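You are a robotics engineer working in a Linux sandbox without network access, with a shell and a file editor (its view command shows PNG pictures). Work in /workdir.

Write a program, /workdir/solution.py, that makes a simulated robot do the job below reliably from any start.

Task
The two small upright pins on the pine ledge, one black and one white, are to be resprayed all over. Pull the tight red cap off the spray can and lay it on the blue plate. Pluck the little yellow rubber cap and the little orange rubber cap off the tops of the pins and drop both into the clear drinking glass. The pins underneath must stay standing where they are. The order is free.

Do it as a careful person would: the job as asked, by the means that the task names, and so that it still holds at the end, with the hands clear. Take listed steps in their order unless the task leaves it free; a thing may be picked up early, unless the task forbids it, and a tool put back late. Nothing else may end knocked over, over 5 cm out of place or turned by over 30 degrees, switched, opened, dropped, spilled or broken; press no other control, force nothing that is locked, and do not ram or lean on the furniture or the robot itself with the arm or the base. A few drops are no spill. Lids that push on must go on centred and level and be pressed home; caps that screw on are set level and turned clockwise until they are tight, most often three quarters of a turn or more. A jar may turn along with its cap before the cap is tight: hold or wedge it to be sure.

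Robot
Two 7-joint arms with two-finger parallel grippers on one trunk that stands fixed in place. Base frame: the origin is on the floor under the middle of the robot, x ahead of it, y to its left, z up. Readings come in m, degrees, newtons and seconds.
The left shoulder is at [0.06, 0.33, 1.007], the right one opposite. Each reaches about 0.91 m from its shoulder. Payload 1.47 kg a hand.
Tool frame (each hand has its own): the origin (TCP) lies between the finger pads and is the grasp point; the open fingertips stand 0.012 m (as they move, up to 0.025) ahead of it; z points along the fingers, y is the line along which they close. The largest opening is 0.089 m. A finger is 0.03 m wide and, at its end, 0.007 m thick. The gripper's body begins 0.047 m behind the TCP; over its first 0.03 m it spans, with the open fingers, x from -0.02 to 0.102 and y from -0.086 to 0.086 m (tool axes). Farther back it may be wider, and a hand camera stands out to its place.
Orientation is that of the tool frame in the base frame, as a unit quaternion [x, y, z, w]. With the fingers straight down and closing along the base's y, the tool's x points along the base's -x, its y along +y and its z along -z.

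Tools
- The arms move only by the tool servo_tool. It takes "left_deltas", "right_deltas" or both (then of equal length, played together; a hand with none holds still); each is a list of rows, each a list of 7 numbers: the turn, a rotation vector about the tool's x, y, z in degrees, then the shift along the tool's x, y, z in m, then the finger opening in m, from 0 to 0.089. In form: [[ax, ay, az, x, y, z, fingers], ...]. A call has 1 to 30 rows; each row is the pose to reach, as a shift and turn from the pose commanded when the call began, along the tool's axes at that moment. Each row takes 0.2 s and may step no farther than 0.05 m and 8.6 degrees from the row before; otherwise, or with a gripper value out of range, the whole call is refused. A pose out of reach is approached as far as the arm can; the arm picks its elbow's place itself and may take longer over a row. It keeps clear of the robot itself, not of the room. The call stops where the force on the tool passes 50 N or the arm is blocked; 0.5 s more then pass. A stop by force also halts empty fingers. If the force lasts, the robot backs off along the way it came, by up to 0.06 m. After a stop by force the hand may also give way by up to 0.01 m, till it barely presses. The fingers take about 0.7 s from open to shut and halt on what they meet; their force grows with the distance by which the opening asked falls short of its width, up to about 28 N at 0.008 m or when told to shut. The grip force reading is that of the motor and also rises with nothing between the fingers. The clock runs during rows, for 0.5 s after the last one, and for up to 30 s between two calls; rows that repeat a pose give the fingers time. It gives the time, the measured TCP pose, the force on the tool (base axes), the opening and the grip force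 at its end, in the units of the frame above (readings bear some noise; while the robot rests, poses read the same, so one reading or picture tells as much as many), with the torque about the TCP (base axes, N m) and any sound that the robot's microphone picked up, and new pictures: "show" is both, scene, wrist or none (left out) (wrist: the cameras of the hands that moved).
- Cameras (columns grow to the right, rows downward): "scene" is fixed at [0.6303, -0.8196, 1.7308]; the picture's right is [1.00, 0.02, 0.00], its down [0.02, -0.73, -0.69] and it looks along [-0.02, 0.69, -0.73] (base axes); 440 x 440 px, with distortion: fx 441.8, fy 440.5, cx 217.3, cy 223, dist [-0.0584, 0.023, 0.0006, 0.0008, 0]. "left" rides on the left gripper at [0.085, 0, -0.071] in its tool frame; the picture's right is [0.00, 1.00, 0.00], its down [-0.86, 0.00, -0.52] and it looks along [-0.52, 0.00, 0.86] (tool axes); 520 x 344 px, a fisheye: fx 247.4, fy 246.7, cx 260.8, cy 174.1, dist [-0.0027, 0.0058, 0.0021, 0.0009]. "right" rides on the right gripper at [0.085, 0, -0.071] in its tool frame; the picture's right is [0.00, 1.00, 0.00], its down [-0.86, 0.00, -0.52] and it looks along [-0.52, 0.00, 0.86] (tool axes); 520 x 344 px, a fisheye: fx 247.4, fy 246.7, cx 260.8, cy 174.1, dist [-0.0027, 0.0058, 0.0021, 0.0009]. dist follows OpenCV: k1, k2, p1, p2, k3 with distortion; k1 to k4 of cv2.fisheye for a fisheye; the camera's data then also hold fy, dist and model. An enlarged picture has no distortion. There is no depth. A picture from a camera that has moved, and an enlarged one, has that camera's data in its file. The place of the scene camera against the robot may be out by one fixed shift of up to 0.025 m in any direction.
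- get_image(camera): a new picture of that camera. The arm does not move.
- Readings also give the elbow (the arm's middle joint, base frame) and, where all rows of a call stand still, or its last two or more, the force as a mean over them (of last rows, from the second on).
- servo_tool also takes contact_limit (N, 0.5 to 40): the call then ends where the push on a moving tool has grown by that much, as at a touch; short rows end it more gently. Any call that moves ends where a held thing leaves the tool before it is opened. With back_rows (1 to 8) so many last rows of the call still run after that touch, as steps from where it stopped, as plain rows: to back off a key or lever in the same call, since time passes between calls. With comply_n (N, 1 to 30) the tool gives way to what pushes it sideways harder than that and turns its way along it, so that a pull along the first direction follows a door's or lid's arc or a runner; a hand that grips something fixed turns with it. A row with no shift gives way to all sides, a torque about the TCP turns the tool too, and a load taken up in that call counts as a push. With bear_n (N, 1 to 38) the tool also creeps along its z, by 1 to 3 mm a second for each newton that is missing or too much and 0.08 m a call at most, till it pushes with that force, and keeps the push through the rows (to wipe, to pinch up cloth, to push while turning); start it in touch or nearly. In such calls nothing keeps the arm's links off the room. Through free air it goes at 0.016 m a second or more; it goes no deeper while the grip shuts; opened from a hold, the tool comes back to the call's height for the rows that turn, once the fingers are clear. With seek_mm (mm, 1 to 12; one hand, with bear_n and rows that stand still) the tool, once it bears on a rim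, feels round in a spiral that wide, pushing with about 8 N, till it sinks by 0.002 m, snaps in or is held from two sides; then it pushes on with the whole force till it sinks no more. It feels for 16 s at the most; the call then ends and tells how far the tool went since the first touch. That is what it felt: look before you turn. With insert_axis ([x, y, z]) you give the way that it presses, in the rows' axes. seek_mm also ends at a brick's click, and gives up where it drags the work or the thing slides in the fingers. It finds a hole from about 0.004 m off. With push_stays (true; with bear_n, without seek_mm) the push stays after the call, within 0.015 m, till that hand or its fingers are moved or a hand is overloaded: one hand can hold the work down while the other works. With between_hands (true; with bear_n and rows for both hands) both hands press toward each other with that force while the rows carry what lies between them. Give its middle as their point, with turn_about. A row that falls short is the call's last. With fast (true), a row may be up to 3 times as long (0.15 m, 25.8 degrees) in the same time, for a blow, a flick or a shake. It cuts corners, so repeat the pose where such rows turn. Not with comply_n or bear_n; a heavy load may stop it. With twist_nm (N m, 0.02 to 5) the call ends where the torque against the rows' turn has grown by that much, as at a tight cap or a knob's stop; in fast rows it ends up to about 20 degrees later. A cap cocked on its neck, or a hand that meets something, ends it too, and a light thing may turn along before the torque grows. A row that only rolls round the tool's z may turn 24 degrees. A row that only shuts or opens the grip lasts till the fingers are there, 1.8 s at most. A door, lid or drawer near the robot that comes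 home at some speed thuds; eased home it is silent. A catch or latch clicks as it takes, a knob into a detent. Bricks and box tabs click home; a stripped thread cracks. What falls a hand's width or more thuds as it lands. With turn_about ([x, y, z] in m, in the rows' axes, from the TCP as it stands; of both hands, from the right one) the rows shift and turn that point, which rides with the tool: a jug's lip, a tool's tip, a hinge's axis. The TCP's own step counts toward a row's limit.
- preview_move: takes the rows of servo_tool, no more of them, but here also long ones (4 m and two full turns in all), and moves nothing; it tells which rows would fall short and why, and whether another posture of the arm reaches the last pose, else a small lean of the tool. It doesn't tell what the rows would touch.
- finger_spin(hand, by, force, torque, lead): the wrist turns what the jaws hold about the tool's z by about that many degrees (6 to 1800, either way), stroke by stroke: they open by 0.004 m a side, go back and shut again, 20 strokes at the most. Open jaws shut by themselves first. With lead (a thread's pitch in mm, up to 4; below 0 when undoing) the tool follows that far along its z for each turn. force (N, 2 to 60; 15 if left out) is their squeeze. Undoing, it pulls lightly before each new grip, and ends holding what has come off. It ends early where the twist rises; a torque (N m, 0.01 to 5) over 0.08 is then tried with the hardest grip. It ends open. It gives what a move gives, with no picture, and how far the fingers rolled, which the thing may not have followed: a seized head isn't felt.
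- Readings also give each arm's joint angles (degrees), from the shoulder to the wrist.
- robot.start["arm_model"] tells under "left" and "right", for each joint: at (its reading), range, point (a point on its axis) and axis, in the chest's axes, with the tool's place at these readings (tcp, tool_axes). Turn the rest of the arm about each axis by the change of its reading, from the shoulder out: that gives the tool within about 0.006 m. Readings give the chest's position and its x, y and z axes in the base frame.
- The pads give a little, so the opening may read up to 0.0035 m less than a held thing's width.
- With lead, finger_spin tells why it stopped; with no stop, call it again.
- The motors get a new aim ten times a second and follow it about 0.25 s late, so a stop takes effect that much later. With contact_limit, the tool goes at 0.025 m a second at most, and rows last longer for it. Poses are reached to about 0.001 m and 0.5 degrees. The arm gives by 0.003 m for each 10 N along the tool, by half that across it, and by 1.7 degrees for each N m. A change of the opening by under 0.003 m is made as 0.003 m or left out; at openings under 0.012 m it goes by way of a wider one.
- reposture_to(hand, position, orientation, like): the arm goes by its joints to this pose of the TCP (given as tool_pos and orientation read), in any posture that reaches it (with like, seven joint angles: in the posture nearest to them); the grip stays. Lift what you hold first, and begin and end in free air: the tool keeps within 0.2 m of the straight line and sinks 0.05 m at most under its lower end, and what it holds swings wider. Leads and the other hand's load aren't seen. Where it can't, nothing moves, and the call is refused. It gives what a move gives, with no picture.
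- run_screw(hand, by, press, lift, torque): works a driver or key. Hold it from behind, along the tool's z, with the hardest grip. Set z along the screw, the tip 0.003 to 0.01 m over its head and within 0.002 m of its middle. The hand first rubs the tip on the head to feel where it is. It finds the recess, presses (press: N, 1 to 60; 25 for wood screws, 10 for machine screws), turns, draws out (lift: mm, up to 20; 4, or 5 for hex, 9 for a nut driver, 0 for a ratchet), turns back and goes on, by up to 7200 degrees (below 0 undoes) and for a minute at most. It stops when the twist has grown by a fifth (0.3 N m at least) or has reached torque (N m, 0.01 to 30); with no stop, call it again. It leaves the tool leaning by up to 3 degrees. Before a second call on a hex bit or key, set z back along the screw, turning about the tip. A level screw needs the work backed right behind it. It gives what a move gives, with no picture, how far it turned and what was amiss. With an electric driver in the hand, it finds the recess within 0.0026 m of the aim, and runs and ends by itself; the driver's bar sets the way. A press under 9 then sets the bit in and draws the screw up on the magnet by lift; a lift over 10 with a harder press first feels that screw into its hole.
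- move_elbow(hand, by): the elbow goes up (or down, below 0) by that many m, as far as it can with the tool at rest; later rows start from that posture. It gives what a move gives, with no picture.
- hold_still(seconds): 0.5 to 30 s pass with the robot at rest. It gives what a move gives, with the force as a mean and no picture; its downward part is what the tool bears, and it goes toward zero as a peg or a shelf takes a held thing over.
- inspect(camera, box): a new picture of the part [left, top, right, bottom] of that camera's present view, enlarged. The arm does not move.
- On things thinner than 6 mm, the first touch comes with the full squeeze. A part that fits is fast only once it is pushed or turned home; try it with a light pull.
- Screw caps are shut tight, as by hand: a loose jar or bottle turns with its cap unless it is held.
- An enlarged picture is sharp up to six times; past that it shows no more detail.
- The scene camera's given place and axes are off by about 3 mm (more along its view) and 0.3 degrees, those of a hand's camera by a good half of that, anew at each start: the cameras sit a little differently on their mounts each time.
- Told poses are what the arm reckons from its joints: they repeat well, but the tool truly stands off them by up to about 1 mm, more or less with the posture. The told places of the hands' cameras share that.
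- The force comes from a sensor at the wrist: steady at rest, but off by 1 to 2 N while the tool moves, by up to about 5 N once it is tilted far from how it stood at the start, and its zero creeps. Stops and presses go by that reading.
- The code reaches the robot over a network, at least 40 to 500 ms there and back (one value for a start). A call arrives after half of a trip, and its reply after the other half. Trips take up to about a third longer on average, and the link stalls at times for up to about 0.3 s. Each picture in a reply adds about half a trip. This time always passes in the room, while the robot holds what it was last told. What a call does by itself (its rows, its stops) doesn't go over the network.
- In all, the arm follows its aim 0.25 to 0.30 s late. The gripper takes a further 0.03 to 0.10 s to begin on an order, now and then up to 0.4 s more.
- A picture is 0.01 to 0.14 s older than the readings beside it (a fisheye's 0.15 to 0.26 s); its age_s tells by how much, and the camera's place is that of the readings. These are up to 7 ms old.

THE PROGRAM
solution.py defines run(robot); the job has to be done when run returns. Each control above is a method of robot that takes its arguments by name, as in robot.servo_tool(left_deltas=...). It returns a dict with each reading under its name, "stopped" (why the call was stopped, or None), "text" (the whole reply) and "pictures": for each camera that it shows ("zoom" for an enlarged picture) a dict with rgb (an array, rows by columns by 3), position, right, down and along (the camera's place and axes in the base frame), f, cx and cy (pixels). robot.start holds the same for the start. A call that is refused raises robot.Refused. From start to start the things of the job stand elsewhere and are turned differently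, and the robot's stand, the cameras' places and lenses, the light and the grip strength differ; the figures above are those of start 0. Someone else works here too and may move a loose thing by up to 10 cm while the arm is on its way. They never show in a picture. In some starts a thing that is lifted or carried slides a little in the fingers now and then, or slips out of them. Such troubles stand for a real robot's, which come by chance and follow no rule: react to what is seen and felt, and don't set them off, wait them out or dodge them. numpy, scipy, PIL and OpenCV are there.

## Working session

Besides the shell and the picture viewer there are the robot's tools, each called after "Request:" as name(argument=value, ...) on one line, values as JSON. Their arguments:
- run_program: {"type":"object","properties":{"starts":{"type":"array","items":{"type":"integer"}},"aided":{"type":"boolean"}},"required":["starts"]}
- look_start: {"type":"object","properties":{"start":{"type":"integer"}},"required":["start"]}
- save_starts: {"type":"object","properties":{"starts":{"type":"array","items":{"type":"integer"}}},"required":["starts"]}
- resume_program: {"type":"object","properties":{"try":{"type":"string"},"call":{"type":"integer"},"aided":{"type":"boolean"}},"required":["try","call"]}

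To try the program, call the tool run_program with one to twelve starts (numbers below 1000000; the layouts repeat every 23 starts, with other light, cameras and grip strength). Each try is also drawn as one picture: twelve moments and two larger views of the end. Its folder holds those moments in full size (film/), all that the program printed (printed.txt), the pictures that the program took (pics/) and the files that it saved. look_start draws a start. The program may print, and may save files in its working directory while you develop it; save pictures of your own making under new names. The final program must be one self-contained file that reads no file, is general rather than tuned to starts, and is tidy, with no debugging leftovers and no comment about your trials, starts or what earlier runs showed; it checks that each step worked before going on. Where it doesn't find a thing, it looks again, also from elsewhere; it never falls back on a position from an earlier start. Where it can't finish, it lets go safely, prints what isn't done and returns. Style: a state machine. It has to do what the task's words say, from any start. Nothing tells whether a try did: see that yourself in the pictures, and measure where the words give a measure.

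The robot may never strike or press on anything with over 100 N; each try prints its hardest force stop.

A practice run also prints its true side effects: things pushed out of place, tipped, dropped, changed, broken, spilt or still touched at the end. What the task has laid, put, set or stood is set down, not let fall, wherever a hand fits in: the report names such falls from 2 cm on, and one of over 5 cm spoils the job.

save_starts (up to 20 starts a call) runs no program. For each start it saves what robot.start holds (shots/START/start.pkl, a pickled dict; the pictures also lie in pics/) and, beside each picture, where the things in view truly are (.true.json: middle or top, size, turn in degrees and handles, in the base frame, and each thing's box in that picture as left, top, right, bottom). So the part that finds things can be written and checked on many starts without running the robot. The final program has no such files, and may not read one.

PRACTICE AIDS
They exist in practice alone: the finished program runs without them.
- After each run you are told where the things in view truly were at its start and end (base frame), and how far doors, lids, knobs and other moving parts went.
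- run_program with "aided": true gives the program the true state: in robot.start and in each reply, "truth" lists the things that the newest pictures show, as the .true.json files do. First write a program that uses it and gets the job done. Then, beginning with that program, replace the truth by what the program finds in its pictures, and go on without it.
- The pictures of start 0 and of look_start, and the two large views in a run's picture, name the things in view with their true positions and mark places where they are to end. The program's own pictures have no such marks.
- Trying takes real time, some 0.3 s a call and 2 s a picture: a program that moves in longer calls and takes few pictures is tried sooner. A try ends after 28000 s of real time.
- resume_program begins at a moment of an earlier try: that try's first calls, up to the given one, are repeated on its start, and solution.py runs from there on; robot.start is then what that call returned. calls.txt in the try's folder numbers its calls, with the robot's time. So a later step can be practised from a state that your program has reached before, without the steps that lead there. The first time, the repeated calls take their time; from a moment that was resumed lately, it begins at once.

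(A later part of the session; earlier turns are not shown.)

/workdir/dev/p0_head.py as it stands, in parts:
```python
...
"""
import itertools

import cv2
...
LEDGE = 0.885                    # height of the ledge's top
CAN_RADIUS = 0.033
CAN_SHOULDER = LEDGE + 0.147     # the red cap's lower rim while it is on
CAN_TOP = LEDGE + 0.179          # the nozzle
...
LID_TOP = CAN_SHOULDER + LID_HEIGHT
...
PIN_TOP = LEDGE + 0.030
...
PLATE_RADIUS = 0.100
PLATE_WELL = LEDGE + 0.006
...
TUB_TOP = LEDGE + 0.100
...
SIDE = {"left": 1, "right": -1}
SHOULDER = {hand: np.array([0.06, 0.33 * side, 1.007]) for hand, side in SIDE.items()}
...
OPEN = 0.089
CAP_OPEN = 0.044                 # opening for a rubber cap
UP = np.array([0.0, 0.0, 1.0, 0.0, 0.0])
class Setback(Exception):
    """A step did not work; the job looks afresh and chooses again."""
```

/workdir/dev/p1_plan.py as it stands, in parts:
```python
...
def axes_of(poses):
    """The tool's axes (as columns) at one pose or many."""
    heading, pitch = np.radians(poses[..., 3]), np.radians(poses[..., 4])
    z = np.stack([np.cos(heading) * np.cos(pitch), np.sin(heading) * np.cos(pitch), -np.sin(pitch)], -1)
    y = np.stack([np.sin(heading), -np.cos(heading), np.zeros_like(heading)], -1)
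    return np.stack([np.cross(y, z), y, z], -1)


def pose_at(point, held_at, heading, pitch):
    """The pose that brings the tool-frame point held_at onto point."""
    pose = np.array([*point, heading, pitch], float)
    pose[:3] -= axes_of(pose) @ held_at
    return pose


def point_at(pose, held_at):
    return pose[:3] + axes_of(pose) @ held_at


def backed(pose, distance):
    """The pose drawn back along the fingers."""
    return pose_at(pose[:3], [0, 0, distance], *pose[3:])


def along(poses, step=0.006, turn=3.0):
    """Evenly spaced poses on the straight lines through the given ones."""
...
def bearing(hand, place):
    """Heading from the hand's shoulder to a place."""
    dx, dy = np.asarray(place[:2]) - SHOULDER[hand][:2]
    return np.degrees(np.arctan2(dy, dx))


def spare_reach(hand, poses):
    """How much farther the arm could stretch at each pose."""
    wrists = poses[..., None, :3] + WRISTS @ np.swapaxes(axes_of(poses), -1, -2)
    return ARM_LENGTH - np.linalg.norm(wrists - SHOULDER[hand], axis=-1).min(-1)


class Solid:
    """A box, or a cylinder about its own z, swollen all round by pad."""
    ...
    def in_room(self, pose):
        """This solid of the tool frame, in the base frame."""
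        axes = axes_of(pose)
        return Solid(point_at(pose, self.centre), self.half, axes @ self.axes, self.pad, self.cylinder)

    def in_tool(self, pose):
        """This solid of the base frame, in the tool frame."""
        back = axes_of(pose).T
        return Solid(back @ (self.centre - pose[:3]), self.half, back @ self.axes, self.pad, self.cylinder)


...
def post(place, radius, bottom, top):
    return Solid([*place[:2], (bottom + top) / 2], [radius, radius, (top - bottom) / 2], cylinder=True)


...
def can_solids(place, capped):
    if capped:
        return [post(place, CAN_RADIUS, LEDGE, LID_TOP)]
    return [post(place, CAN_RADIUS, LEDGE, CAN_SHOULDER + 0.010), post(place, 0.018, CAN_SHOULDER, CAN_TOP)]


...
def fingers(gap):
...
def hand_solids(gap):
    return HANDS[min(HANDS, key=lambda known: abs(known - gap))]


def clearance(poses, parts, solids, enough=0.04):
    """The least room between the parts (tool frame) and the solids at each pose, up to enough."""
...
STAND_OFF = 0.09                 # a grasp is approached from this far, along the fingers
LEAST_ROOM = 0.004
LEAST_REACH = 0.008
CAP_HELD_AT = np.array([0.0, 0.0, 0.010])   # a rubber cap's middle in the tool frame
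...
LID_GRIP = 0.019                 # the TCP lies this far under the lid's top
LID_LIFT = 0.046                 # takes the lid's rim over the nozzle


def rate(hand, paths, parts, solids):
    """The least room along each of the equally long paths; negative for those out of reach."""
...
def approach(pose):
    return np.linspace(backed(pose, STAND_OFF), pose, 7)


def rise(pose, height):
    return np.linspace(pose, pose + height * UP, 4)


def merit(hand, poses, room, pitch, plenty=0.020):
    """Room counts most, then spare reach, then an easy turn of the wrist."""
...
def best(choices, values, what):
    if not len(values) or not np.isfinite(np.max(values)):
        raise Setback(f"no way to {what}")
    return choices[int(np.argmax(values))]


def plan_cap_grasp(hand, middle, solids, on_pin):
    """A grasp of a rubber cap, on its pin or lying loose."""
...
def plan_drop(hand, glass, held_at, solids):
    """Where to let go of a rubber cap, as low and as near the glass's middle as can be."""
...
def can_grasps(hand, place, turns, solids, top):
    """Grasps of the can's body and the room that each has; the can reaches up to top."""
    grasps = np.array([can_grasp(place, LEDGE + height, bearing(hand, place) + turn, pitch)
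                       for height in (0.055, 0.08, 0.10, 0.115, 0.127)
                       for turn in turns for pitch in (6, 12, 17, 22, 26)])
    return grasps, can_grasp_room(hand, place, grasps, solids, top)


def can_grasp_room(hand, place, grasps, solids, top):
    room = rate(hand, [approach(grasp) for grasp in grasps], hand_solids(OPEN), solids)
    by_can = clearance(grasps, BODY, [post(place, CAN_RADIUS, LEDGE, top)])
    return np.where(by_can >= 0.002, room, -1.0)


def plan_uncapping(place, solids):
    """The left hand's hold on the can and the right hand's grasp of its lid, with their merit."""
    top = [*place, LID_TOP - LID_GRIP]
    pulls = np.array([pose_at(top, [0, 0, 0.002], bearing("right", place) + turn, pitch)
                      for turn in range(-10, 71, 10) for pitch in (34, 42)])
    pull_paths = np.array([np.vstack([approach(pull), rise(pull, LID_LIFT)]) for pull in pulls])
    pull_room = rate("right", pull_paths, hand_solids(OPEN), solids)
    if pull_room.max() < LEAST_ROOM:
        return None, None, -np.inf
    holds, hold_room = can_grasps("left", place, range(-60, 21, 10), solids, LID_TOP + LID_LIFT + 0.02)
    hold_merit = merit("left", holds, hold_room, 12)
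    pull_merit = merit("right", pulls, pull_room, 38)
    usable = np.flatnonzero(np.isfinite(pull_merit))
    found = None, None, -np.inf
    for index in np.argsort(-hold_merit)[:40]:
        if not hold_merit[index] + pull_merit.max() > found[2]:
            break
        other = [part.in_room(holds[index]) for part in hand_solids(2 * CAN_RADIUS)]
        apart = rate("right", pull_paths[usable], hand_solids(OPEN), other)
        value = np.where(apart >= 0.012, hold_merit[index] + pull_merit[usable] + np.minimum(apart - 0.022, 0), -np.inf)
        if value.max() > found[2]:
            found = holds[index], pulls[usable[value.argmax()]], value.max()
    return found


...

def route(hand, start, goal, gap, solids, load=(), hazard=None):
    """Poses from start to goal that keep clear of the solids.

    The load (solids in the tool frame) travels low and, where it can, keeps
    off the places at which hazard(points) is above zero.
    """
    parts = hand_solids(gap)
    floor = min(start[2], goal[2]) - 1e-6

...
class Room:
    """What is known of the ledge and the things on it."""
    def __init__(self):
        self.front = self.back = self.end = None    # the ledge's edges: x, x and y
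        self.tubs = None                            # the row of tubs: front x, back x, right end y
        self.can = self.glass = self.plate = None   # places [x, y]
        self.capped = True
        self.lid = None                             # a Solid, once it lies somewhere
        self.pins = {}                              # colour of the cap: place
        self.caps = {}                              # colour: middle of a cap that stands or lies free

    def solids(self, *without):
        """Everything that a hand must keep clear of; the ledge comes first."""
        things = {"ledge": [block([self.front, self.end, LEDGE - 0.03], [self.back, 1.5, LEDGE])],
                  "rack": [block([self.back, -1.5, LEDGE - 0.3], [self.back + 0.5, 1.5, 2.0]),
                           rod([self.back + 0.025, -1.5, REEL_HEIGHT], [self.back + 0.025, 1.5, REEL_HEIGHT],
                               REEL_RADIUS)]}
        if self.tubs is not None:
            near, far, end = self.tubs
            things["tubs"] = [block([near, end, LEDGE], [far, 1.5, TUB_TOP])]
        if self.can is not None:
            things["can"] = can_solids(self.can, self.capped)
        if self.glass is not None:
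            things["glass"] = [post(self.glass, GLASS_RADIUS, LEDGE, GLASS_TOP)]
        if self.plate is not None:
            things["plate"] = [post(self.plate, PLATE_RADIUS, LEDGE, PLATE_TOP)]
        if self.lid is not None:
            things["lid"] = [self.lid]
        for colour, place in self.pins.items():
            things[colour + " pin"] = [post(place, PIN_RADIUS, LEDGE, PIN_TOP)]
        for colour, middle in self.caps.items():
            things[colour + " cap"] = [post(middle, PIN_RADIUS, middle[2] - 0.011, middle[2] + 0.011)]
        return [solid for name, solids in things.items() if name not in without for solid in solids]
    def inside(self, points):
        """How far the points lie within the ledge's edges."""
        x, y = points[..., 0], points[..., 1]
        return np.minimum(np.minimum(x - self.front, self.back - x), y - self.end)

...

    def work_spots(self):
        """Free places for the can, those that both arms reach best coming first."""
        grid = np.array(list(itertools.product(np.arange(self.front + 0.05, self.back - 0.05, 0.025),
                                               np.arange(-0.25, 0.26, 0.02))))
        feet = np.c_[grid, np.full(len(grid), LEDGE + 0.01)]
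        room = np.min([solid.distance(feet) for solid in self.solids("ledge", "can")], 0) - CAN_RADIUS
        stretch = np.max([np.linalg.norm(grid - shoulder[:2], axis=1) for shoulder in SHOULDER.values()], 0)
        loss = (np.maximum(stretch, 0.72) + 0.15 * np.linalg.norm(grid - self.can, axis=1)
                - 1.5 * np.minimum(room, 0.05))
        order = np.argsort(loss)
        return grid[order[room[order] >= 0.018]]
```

```bash
cd /workdir; cat dev/ov.py dev/mont.py dev/col.py dump.py; python3 dump.py $(seq 0 22) | head -80; ls runs/007_start2 runs/007_start2/pics runs/006_start0/pics | head -90
```

```text
exec(open('dev/kin.py').read()); exec(open('dev/ctl.py').read())
import cv2,json
def load(f):
    c=json.load(open(f+'.json')); c['rgb']=cv2.imread(f+'.png')[...,::-1]
    for k in('position','right','down','along'): c[k]=np.array(c[k])
    return c
def draw(im,c,P,col,s):
    uv=project(c,P)*s+(s-1)/2
    cv2.polylines(im,[np.int32(uv*16)],False,col,1,cv2.LINE_AA,4)
def seg(*pts):
    return np.vstack([np.linspace(a,b,30) for a,b in zip(pts[:-1],pts[1:])])
if __name__=='__main__':
  ims=[]
  for f,sh in (('runs/003_start0/pics/005_right',0),('runs/003_start0/pics/006_left',0),('shots/0/pics/000_scene',[0.0073,-0.0087,-0.0084]),('shots/15/pics/000_scene',0)):
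    c=load(f); c['position']=c['position']+sh; s=1.8
    im=cv2.resize(c['rgb'],None,fx=s,fy=s,interpolation=cv2.INTER_CUBIC)
    o=np.array([-0.05,0,0]) if '15' in f else 0
    draw(im,c,seg([0.67,1.1,.885],[0.67,-0.5,.885],[0.99,-0.5,.885],[0.99,1.1,.885])+o,(255,0,255),s)
    t=np.linspace(0,2*np.pi,60)
    for y in(-0.04,-0.31): draw(im,c,np.c_[1.012+0.15*np.cos(t),y+0*t,1.425+0.15*np.sin(t)]+o,(0,255,255),s)
    draw(im,c,seg([1.012,-0.5,1.10],[1.012,0.6,1.10])+o,(255,0,0),s)
    draw(im,c,seg([1.012,-0.5,0.885],[1.012,-0.5,1.6])+o,(255,0,0),s)
    cv2.imwrite(f'pics/o{len(ims)}.png',im[...,::-1]); ims.append(1)
import sys
from PIL import Image
def mont(files,out,cols=3,scale=1):
    ims=[Image.open(f).convert('RGB') for f in files]
    ims=[i.resize((int(i.width*scale),int(i.height*scale)),Image.LANCZOS) for i in ims]
    w=max(i.width for i in ims);h=max(i.height for i in ims)
    W=Image.new('RGB',(w*cols,h*((len(ims)+cols-1)//cols)))
    for k,i in enumerate(ims): W.paste(i,(k%cols*w,k//cols*h))
    W.save(out)
if __name__=='__main__': mont(sys.argv[4:],sys.argv[1],int(sys.argv[2]),float(sys.argv[3]))
exec(open('dev/ov.py').read().split("if __name__")[0])
def samp(c,P):
    uv=project(c,P); H,W=c['rgb'].shape[:2]
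    ok=(uv[:,0]>2)&(uv[:,0]<W-3)&(uv[:,1]>2)&(uv[:,1]<H-3)
    uv=np.round(uv[ok]).astype(int); return c['rgb'][uv[:,1],uv[:,0]].astype(float)
def hs(p):
    if len(p)==0: return '      -       '
    m=np.median(p,0); h=cv2.cvtColor(np.float32(m/255)[None,None],cv2.COLOR_RGB2HSV)[0,0]
    return f'{h[0]:4.0f} {h[1]:.2f} {h[2]:.2f}'
for s in range(0,32):
    T=json.load(open(f'shots/{s}/pics/000_scene.true.json'))['things']
    pins=sorted([t['centre'] for t in T if t['name']=='plunger pin']); fx=pins[0][0]-0.06
    o=f'{s:2d}'
    for cam in('right','left'):
        c=load(f'shots/{s}/pics/000_{cam}'); y0=c['position'][1]
        g=lambda x0,x1,y0,y1,z:np.array([[x,y,z] for x in np.linspace(x0,x1,9) for y in np.linspace(y0,y1,15)])
        im=c['rgb']
        o+=' | pine'+hs(samp(c,g(fx+0.15,fx+0.31,y0-0.15,y0+0.15,0.885)))+' floor'+hs(im[60:170,130:230].reshape(-1,3))+' wh'+hs(im[335:,200:320].reshape(-1,3))
    print(o)
import json,glob,sys,pickle
import numpy as np
for s in sys.argv[1:]:
    st=pickle.load(open(f'shots/{s}/start.pkl','rb'))
    seen={}
    for c in ['scene','left','right']:
        for t in json.load(open(f'shots/{s}/pics/000_{c}.true.json'))['things']:
            seen.setdefault((t['name'],tuple(t['centre'])),(t,[]))[1].append(c)
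    o=f'{s:>2} '
    for k,(t,c) in sorted(seen.items()):
        if t['name'] in('masking cap','lid'): continue
        o+=f"{t['name'].split()[-1]}({t['centre'][0]:.3f},{t['centre'][1]:.3f}) "
    sizes={(t['name'],tuple(t['size']),tuple(t['foot_top_z'])) for t,c in seen.values()}
    print(o, 'cam',np.round(st['pictures']['scene']['position'],2), 'L',np.round(st['left_tool_pos'],2),'R',np.round(st['right_tool_pos'],2))
    allsz=globals().setdefault('allsz',set()); allsz|=sizes
for a in sorted(allsz): print(a)
 0 pin(0.720,-0.206) pin(0.720,-0.126) plate(0.833,-0.372) can(0.865,-0.042) tumbler(0.879,-0.198)  cam [ 0.63 -0.82  1.73] L [0.31 0.1  1.28] R [ 0.34 -0.2   1.26]
 1 pin(0.720,-0.220) pin(0.720,-0.140) plate(0.771,-0.374) can(0.698,-0.035) tumbler(0.856,-0.057)  cam [ 0.73 -0.9   1.63] L [0.31 0.09 1.27] R [ 0.34 -0.19  1.2 ]
 2 pin(0.720,-0.157) pin(0.720,-0.077) plate(0.897,-0.418) can(0.740,0.049) tumbler(0.873,-0.130)  cam [ 0.42 -0.78  1.85] L [0.29 0.51 1.27] R [ 0.33 -0.21  1.21]
 3 pin(0.720,-0.085) pin(0.720,-0.005) plate(0.838,-0.368) can(0.714,0.126) tumbler(0.863,-0.108)  cam [ 0.32 -0.78  1.75] L [0.27 0.53 1.28] R [ 0.31 -0.09  1.28]
 4 pin(0.720,-0.119) pin(0.720,-0.039) plate(0.799,-0.308) can(0.816,0.103) tumbler(0.920,-0.061)  cam [0.45 0.48 1.69] L [0.35 0.18 1.24] R [ 0.3  -0.1   1.28]
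 5 pin(0.720,-0.264) pin(0.720,-0.184) plate(0.829,-0.441) can(0.869,0.019) tumbler(0.800,-0.238)  cam [0.49 0.27 1.8 ] L [0.37 0.11 1.24] R [ 0.31 -0.23  1.2 ]
 6 pin(0.720,-0.246) pin(0.720,-0.166) plate(0.754,-0.423) can(0.722,-0.034) tumbler(0.835,-0.138)  cam [ 0.54 -0.95  1.54] L [0.37 0.12 1.24] R [ 0.4  -0.28  1.24]
 7 pin(0.720,-0.203) pin(0.720,-0.123) plate(0.818,-0.373) can(0.878,0.082) tumbler(0.906,-0.105)  cam [ 0.24 -0.53  1.95] L [0.29 0.52 1.29] R [ 0.34 -0.2   1.22]
 8 pin(0.751,-0.090) pin(0.751,-0.010) plate(0.814,-0.314) can(0.922,0.243) tumbler(0.839,-0.011)  cam [0.87 1.   1.72] L [0.34 0.2  1.26] R [ 0.37 -0.13  1.21]
 9 tub(0.595,0.283) pin(0.570,-0.052) pin(0.570,0.028) plate(0.743,-0.109) can(0.628,0.103) tumbler(0.770,0.137)  cam [0.56 0.49 1.7 ] L [0.34 0.2  1.25] R [ 0.31 -0.09  1.27]
10 tub(0.745,0.065) tub(0.748,0.190) pin(0.720,-0.270) pin(0.720,-0.190) plate(0.892,-0.423) can(0.743,-0.125) tumbler(0.867,-0.097)  cam [0.35 0.42 1.58] L [0.38 0.1  1.18] R [ 0.33 -0.22  1.2 ]
11 pin(0.720,-0.140) pin(0.720,-0.060) plate(0.818,-0.410) can(0.910,0.174) tumbler(0.832,-0.155)  cam [0.93 0.56 2.1 ] L [0.35 0.17 1.21] R [ 0.36 -0.15  1.24]
12 pin(0.770,-0.154) pin(0.770,-0.074) plate(0.857,-0.382) can(0.887,0.047) tumbler(0.937,-0.162)  cam [ 0.89 -0.7   1.72] L [0.37 0.13 1.2 ] R [ 0.29 -0.14  1.28]
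13 pin(0.720,-0.223) pin(0.720,-0.143) plate(0.867,-0.443) can(0.809,-0.073) tumbler(0.796,-0.200)  cam [ 0.79 -0.99  1.59] L [0.31 0.08 1.28] R [ 0.33 -0.21  1.28]
14 pin(0.720,-0.077) pin(0.720,0.003) plate(0.890,-0.368) can(0.755,0.111) tumbler(0.883,0.037)  cam [ 0.3  -0.8   1.63] L [0.36 0.16 1.26] R [ 0.36 -0.16  1.22]
15 tub(0.691,0.484) tub(0.697,0.359) tub(0.697,0.734) tub(0.701,0.609) pin(0.670,-0.226) pin(0.670,-0.146) plate(0.751,-0.382) can(0.901,0.013) tumbler(0.872,-0.193)  cam [0.18 0.72 1.69] L [0.39 0.56 1.17] R [ 0.33 -0.21  1.23]
16 tub(0.745,0.141) pin(0.720,-0.194) pin(0.720,-0.114) plate(0.813,-0.376) can(0.718,0.021) tumbler(0.827,-0.143)  cam [0.97 0.26 1.74] L [0.37 0.12 1.17] R [ 0.33 -0.2   1.25]
17 tub(0.595,0.363) pin(0.570,0.028) pin(0.570,0.108) plate(0.613,-0.158) can(0.580,0.179) tumbler(0.788,-0.146)  cam [ 0.71 -0.74  1.95] L [0.36 0.16 1.23] R [ 0.31 -0.08  1.25]
18 tub(0.741,0.474) tub(0.742,0.849) tub(0.747,0.724) tub(0.751,0.599) pin(0.720,-0.236) pin(0.720,-0.156) plate(0.775,-0.406) can(0.865,0.071) tumbler(0.868,-0.133)  cam [ 0.78 -0.71  1.81] L [0.47 0.64 1.17] R [ 0.3  -0.12  1.26]
19 pin(0.770,-0.186) pin(0.770,-0.106) plate(0.889,-0.420) can(0.770,-0.006) tumbler(0.880,-0.051)  cam [ 0.46 -0.92  1.69] L [0.3  0.11 1.27] R [ 0.34 -0.2   1.27]
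20 pin(0.720,-0.248) pin(0.720,-0.168) plate(0.852,-0.409) can(0.897,0.078) tumbler(0.930,-0.157)  cam [0.31 0.3  1.8 ] L [0.3  0.12 1.26] R [ 0.33 -0.21  1.22]
21 tub(0.741,0.487) tub(0.751,0.612) pin(0.720,-0.223) pin(0.720,-0.143) plate(0.763,-0.431) can(0.854,-0.024) tumbler(0.839,-0.217)  cam [ 0.59 -0.67  1.86] L [0.39 0.55 1.17] R [ 0.31 -0.24  1.2 ]
22 pin(0.670,-0.173) pin(0.670,-0.093) plate(0.756,-0.363) can(0.844,0.149) tumbler(0.889,-0.004)  cam [0.94 0.38 1.75] L [0.35 0.17 1.26] R [ 0.37 -0.14  1.23]
('fixings tub', (0.116, 0.124, 0.1), (0.885, 0.985))
('lid', (0.066, 0.066, 0.051), (1.032, 1.084))
('masking cap', (0.024, 0.023, 0.02), (0.915, 0.935))
('plunger pin', (0.022, 0.022, 0.03), (0.885, 0.915))
('side plate', (0.2, 0.197, 0.02), (0.885, 0.905))
('spray can', (0.066, 0.066, 0.179), (0.885, 1.064))
('tumbler', (0.08, 0.078, 0.092), (0.885, 0.977))
runs/006_start0/pics:
000_left.json
000_left.png
000_right.json
000_right.png
000_scene.json
000_scene.png
004_scene.json
004_scene.png
005_left.json
005_left.png
008_left.json
008_left.png
008_scene.json
008_scene.png
010_left.json
010_left.png
010_scene.json
010_scene.png
011_scene.json
011_scene.png
012_left.json
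012_left.png
012_scene.json
012_scene.png
013_scene.json
013_scene.png
014_right.json
014_right.png
014_scene.json
014_scene.png
015_zoom.json
015_zoom.png
016_right.json
016_right.png
016_scene.json
016_scene.png
018_scene.json
018_scene.png
019_zoom.json
019_zoom.png
030_scene.json
030_scene.png
031_zoom.json
031_zoom.png
032_right.json
032_right.png
032_scene.json
032_scene.png
033_right.json
033_right.png
033_scene.json
033_scene.png
034_scene.json
034_scene.png
035_zoom.json
035_zoom.png
036_right.json
036_right.png
037_zoom.json
037_zoom.png
038_left.json
038_left.png
039_zoom.json
039_zoom.png
040_right.json
040_right.png
040_scene.json
040_scene.png
042_right.json
042_right.png
042_scene.json
042_scene.png
043_scene.json
043_scene.png
045_right.json
045_right.png
045_scene.json
045_scene.png
046_scene.json
046_scene.png
053_left.json
053_left.png
053_scene.json
053_scene.png
054_scene.json
054_scene.png

runs/007_start2:
calls.txt
```

View /workdir/start0/pics/000_scene.png

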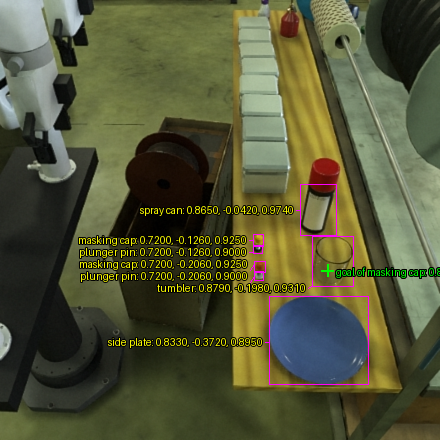

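```bash
cd /workdir; ls runs/007_start2/pics runs/007_start2; cat runs/007_start2/calls.txt | cut -c1-200; python3 dev/mont.py pics/m.png 3 1 runs/007_start{2,8,9}/pics/0*6_right.png runs/007_start{2,8,9}/pics/0*8_left.png 2>&1 | tail -1
```

```text
runs/007_start2:
calls.txt
film
film.png
pics
printed.txt
solution.py
survey.pkl

runs/007_start2/pics:
000_left.json
000_left.png
000_right.json
000_right.png
000_scene.json
000_scene.png
007_right.json
007_right.png
009_left.json
009_left.png
010_zoom.json
010_zoom.png
012_zoom.json
012_zoom.png
1 6.7 s servo_tool
2 13.6 s servo_tool
3 14.9 s servo_tool
4 16.2 s hold_still
5 16.5 s get_image
6 18.0 s hold_still
7 18.3 s get_image
8 18.7 s inspect
9 19.1 s inspect
FileNotFoundError: [Errno 2] No such file or directory: 'runs/007_start2/pics/0*6_right.png'
```

```bash
cd /workdir; python3 dev/mont.py pics/m.png 3 1 runs/007_start{2,8,9}/pics/*_right.png 2>&1 | tail -1;  python3 dev/mont.py pics/m.png 3 1 $(for s in 2 8 9; do ls runs/007_start$s/pics/*_right.png | tail -1; done) $(for s in 2 8 9; do ls runs/007_start$s/pics/*_left.png | tail -1; done) $(for s in 2 8 9; do ls runs/007_start$s/pics/*_zoom.png | head -1; done)
```

```text
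(no output)
```

View /workdir/pics/m.png

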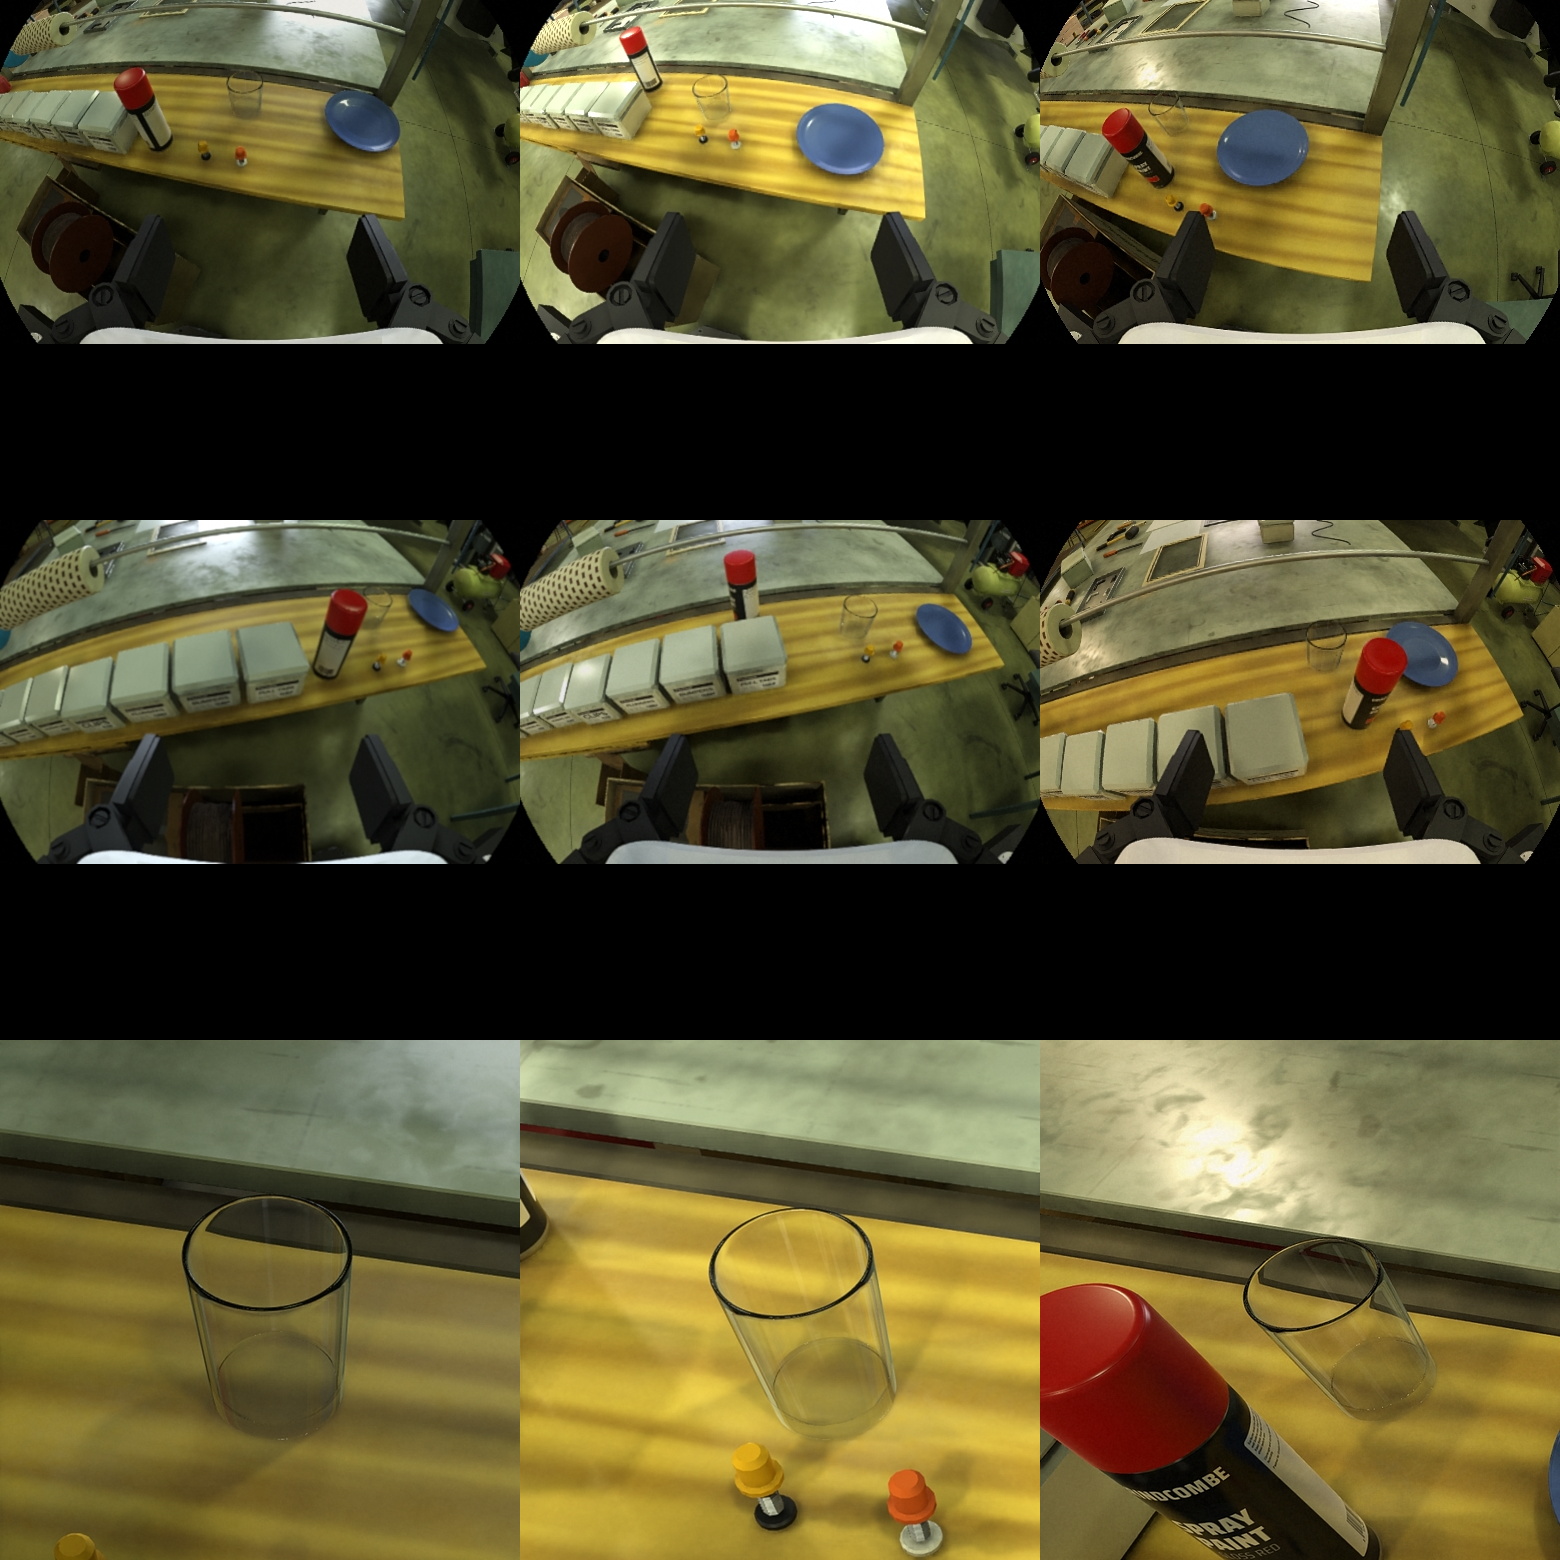

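```bash
cd /workdir; P=runs/006_start0/pics; python3 dev/mont.py pics/m.png 3 0.9 $P/037_zoom.png $P/035_zoom.png $P/015_zoom.png $P/008_left.png $P/053_left.png $P/045_right.png; ls runs/005_start0/pics runs/004_start0/pics | grep png | tr '\n' ' '; cat $P/037_zoom.json; cat $P/053_left.json
```

```text
000_left.png 000_right.png 000_scene.png 001_zoom.png 005_scene.png 006_zoom.png 008_scene.png 009_zoom.png 011_scene.png 012_zoom.png 000_left.png 000_right.png 000_scene.png 001_zoom.png 005_scene.png 006_zoom.png 008_scene.png 009_zoom.png 011_scene.png 012_zoom.png 013_zoom.png 017_scene.png 018_zoom.png 020_scene.png 021_zoom.png 023_scene.png 024_zoom.png 025_zoom.png {"position": [0.5796, -0.0931, 1.339], "right": [0.9383, -0.3461, -0.0026], "down": [-0.3239, -0.8754, -0.3588], "along": [0.1218, 0.3375, -0.9334], "f": 1080.0, "cx": 253.6, "cy": 687.9, "age_s": 0.21}{"position": [0.6962, 0.0376, 1.2133], "right": [-0.4194, -0.9078, 0.0039], "down": [-0.7557, 0.3468, -0.5554], "along": [0.5029, -0.2359, -0.8316], "f": 247.4, "cx": 260.8, "cy": 174.1, "fy": 246.7, "dist": [-0.0027, 0.0058, 0.0021, 0.0009], "model": "fisheye", "age_s": 0.22}
```

View /workdir/pics/m.png

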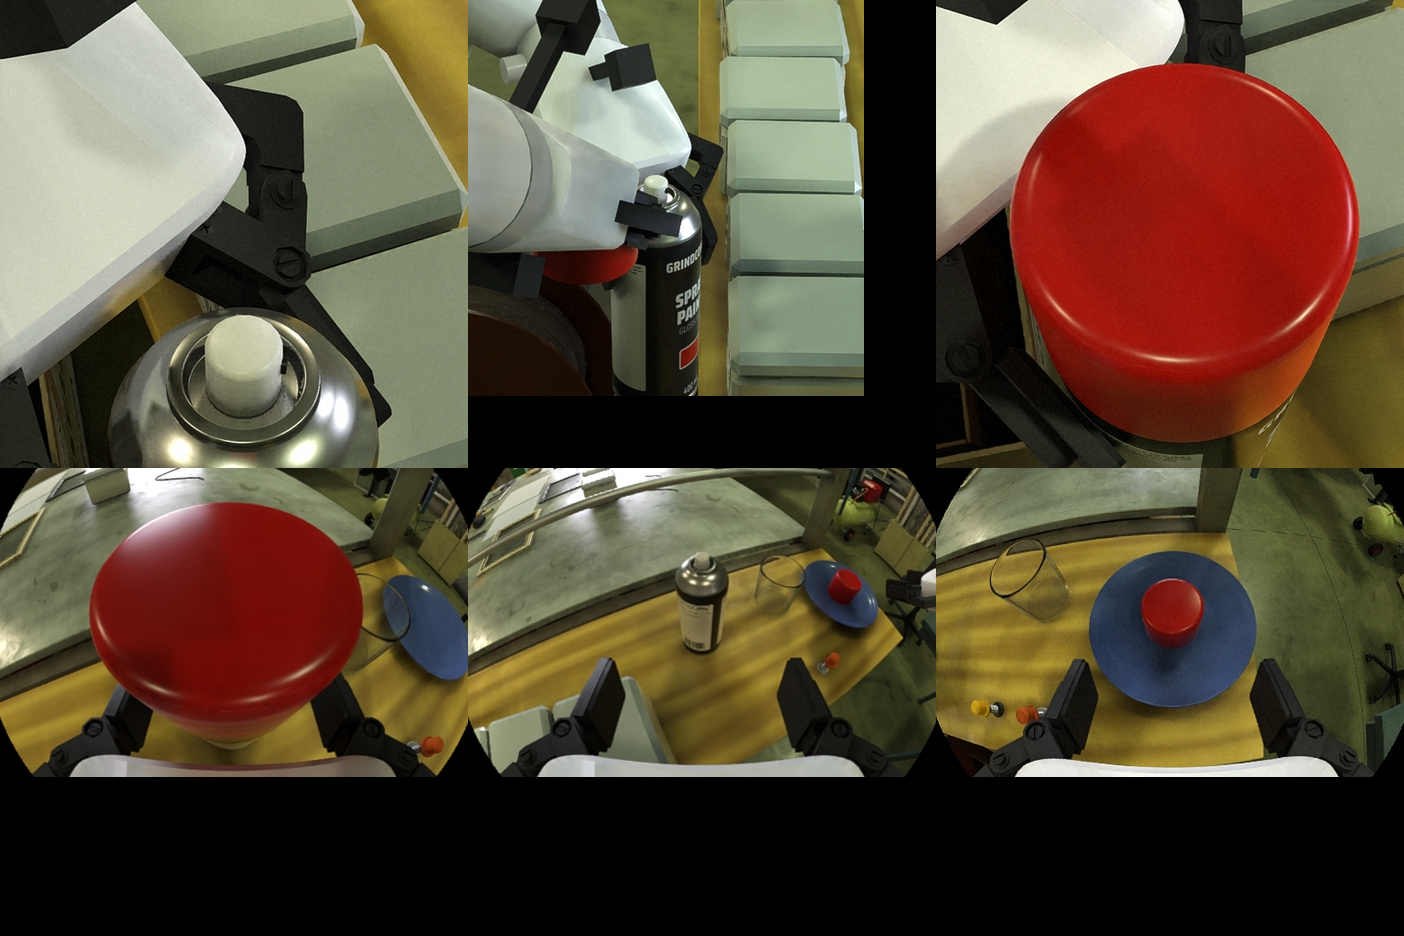

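```bash
cd /workdir; cat > dev/p2_see.py <<'EOF'
# ---------------------------------------------------------------- seeing

class View:
    """A picture and its camera."""

    def __init__(self, picture):
        self.rgb = np.asarray(picture["rgb"])
        self.size = np.array(self.rgb.shape[1::-1])
        self.position = np.array(picture["position"], float)
        self.axes = np.array([picture["right"], picture["down"], picture["along"]], float)
        self.focal = np.array([picture["f"], picture.get("fy", picture["f"])], float)
        self.centre = np.array([picture["cx"], picture["cy"]], float)
        self.angles = np.linspace(0, 1.5, 1500)
        if picture.get("model") == "fisheye":
            self.radii = self.angles * np.polyval([*picture["dist"][::-1], 1], self.angles ** 2)
        else:
            self.radii = np.tan(self.angles)
        soft = cv2.GaussianBlur(self.rgb.astype(np.float32) / 255, (0, 0), 0.6)
        hue, self.saturation, self.value = cv2.split(cv2.cvtColor(soft, cv2.COLOR_RGB2HSV))
        self.hue = (hue + 60) % 360 - 60

    def pixels(self, points):
        seen = (np.asarray(points, float) - self.position) @ self.axes.T
        aside = np.linalg.norm(seen[..., :2], axis=-1) + 1e-12
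        radius = np.interp(np.arctan2(aside, seen[..., 2]), self.angles, self.radii)
        return self.centre + self.focal * seen[..., :2] * (radius / aside)[..., None]

    def rays(self, pixels):
        flat = (pixels - self.centre) / self.focal
        radius = np.linalg.norm(flat, axis=-1, keepdims=True) + 1e-12
        angle = np.interp(radius, self.radii, self.angles)
        return np.concatenate([flat / radius * np.sin(angle), np.cos(angle)], -1) @ self.axes

    def sample(self, image, points):
        """The image's values where the points appear; zero outside the picture."""
        pixels = np.moveaxis(self.pixels(points)[..., ::-1], -1, 0)
        return ndimage.map_coordinates(image.astype(np.float32), pixels, order=1)

    def shows(self, points):
        pixels = self.pixels(points)
        return ((pixels >= 0) & (pixels <= self.size - 1)).all(-1)

    def pixel_size(self, points):
        """What one pixel spans at these points, m."""
        return np.linalg.norm(np.asarray(points) - self.position, axis=-1) / self.focal[0]

    def tinted(self, low, high, saturation, value=0.08):
        return (self.hue > low) & (self.hue < high) & (self.saturation > saturation) & (self.value > value)

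    @property
    def pine(self):
        return self.tinted(30, 55, 0.42)


class Sight(View):
    """A new picture of a hand's camera, of which parts can be had enlarged."""

    def __init__(self, robot, hand):
        self.robot, self.hand = robot, hand
        super().__init__(robot.get_image(camera=hand)["pictures"][hand])

    def close_up(self, point, radius):
        half = int(np.clip(radius / self.pixel_size(point), 40, self.size[1] // 2 - 1))
        column, row = np.clip(self.pixels(point), half, self.size - 1 - half).astype(int).tolist()
        box = [column - half, row - half, column + half, row + half]
        return View(self.robot.inspect(camera=self.hand, box=box)["pictures"]["zoom"])


def grid_of(*ticks):
    return np.stack(np.meshgrid(*ticks, indexing="ij"), -1)


def span(ticks, shares):
    """The stretch of ticks over which the shares are mostly high."""
    total = np.cumsum(shares - 0.35)
    last = np.argmax(total - np.minimum.accumulate(total))
    return ticks[np.argmin(total[:last + 1])], ticks[last]


def pine_seen(views, points):
    return np.max([view.sample(view.pine, points) for view in views], 0)


def find_ledge(views):
    """The ledge's front, back and right end."""
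    xs, ys = np.arange(0.35, 1.25, 0.004), np.arange(-0.90, 0.10, 0.004)
    pine = pine_seen(views, grid_of(xs, ys, [LEDGE]))[..., 0]
    front, back = span(xs, pine[:, (ys > -0.25) & (ys < 0.05)].mean(1))
    if not 0.25 < back - front < 0.42:
        return None
    on_ledge = pine[(xs > front + 0.02) & (xs < back - 0.02)]
    return front, back, span(ys, np.minimum(3 * on_ledge.mean(0), 1))[0]


def find_tubs(views, front):
    """The row of tubs: where no camera sees any pine through the space that a tub would fill."""
    heights = np.linspace(LEDGE + 0.002, TUB_TOP - 0.002, 9)
    xs, ys = np.arange(front + 0.05, front + 0.25, 0.004), np.arange(-0.20, 0.60, 0.004)
    pine = pine_seen(views, grid_of(xs, ys, heights))
    filled = pine[xs < front + 0.125].mean((0, 2)) < 0.03
    filled = ndimage.binary_opening(filled, np.ones(20))
    if not filled.any():
        return None
    end = ys[filled.argmax()]
    behind = pine[:, (ys > end + 0.02) & (ys < end + 0.10), -1].mean(1) > 0.5
    return front + 0.015, xs[behind.argmax()] + 0.004 if behind.any() else front + 0.16, end - 0.006


def observe(room, sight, wanted):
    return set()

EOF
cat > dev/p3_job.py <<'EOF'
# ----------------------------------------------------------------- hands

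class Hand:
    """One arm with its gripper."""

    def __init__(self, robot, name, readings):
        self.robot, self.name, self.readings = robot, name, readings
        self.opening = OPEN          # as asked
        self.holds = None            # the name of the held thing
        self.width = 0.0             # the gap that it gave when it was gripped
        self.load = []               # its solids, in the tool frame
        self.way_out = None          # where to back off to from a grasp

    def reading(self, what):
        return np.array(self.readings[f"{self.name}_{what}"], float)

    @property
    def gap(self):
        return float(self.reading("finger_gap"))

    @property
    def axes(self):
        return Rotation.from_quat(self.reading("orientation")).as_matrix()

    @property
    def pose(self):
        _, y, z = self.axes.T
        heading = np.arctan2(y[0], -y[1])
        pitch = np.arctan2(-z[2], z[0] * np.cos(heading) + z[1] * np.sin(heading))
        return np.array([*self.reading("tool_pos"), np.degrees(heading), np.degrees(pitch)])

    def solids(self):
        return [part.in_room(self.pose) for part in hand_solids(self.gap) + self.load]

    def send(self, rows, **options):
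        rows = [[*map(float, row), self.opening] for row in rows]
        reply = self.robot.servo_tool(**{f"{self.name}_deltas": rows}, **options)
        self.readings.update(reply)
        if self.holds and self.gap < self.width - 0.004:
            lost, self.holds, self.load = self.holds, None, []
            raise Slip(lost)
        return reply["stopped"]

    def follow(self, path, step, **options):
        """Go through the poses, pausing at each; tells why it stopped early, if it did."""
        poses = np.vstack([np.vstack([along([a, b], step, 6.0)[1:], b]) for a, b in zip(path[:-1], path[1:])])
        position, axes = self.reading("tool_pos"), self.axes
        for first in range(0, len(poses), 29):
            part = poses[first:first + 29]
            turns = Rotation.from_matrix(axes.T @ axes_of(part)).as_rotvec(degrees=True)
            stopped = self.send(np.c_[turns, (part[:, :3] - position) @ axes], **options)
            if stopped:
                return stopped
            position, axes = part[-1, :3], axes_of(part[-1])
        return None

    def go(self, path, step=0.025, **options):
        """Go through the poses and arrive exactly."""
        goal = path[-1]
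        stopped = self.follow(path, step, **options)
        if not stopped and 0.001 < np.linalg.norm(self.pose[:3] - goal[:3]) < 0.008:
            self.send([np.zeros(6)] * 2)
            stopped = self.follow([self.pose, goal], step, **options)
        if stopped or np.linalg.norm(self.pose[:3] - goal[:3]) > 0.004:
            raise Setback(f"the {self.name} hand did not arrive ({stopped or 'it fell short'})")

    def go_to(self, pose, step=0.012, **options):
        self.go([self.pose, pose], step, **options)

    def rise_by(self, height, step):
        """Move up from the commanded pose, which under a load is not the measured one."""
        shifts = np.linspace(0, height, int(np.ceil(abs(height) / step)) + 1)[1:]
        return self.send([[0, 0, 0, *(shift * self.axes[2])] for shift in [*shifts, height]])

    def set_fingers(self, opening):
        if opening != self.opening:
            self.opening = opening
            self.send([np.zeros(6)] * 2)

    def grip(self, thing, solids, opening, gaps):
        """Shut on a thing, which must show by a gap between the two given ones."""
        self.set_fingers(opening)
        if not gaps[0] < self.gap < gaps[1]:
            gap = self.gap
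            self.set_fingers(OPEN if gaps[1] > CAP_OPEN else CAP_OPEN)
            raise Setback(f"the fingers shut to {gap * 1000:.0f} mm instead of on the {thing}")
        self.holds, self.width = thing, self.gap
        self.load = [solid.in_tool(self.pose) for solid in solids]

    def release(self):
        opening = OPEN if self.width > CAP_OPEN else CAP_OPEN
        self.holds, self.load = None, []
        self.set_fingers(opening)

    def set_down(self, depth):
        """Lower the held thing until it stands, at most by depth, and let go of it."""
        start = self.pose
        if not self.follow([start, start - depth * UP], 0.003, contact_limit=3):
            raise Setback(f"the {self.holds} met nothing to stand on")
        self.way_out = backed(self.pose + 0.002 * UP, STAND_OFF)
        self.release()

    def back_off(self):
        if self.way_out is not None and not self.holds:
            way_out, self.way_out = self.way_out, None
            self.go_to(way_out)


# --------------------------------------------------------------- the job

COLOURS = ("orange", "yellow")
MOST_SETBACKS = 5                # for each part of the job
MOST_STEPS = 80

# Poses to look from, their x counted from the ledge's front. The first is where the hand rests.
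LOOKOUTS = {"right": [[-0.14, -0.22, 1.23, 8, 34], [-0.04, -0.02, 1.23, 12, 44], [-0.06, -0.42, 1.21, 25, 38]],
            "left": [[-0.14, 0.24, 1.23, -22, 34], [-0.04, 0.36, 1.23, -20, 42], [-0.04, 0.10, 1.23, -25, 44]]}
FIRST_FRONTS = (0.60, 0.52, 0.68)    # fronts to look from until the ledge's own is seen


class Job:
    """The state machine. Each state is a method that returns the next state."""

    def __init__(self, robot):
        self.robot = robot
        readings = dict(robot.start)
        self.hands = {name: Hand(robot, name, readings) for name in ("right", "left")}
        self.room = Room()
        self.task = "ledge"              # the part of the job in hand
        self.hand = None                 # the hand that does it
        self.setbacks = collections.Counter()
        self.can_home = None             # where the can stood when it was first gripped
        self.can_turn = 0.0              # how far it has been turned since
        self.can_target = None

    def run(self):
        state = self.wake
        for _ in range(MOST_STEPS):
            try:
                state = state()
            except (Setback, self.robot.Refused) as setback:
                print(f"{self.task}: {setback}")
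                self.setbacks[self.task] += 1
                state = self.recover
            if state is None or self.setbacks.total() > 3 * MOST_SETBACKS:
                break
        self.finish()

    # ---- helpers

    def open_task(self, task):
        return self.setbacks[task] < MOST_SETBACKS

    def lookout(self, hand, number=0):
        return np.array(LOOKOUTS[hand.name][number], float) + [self.room.front, 0, 0, 0, 0]

    def obstacles(self, hand, *without):
        other = self.hands["left" if hand.name == "right" else "right"]
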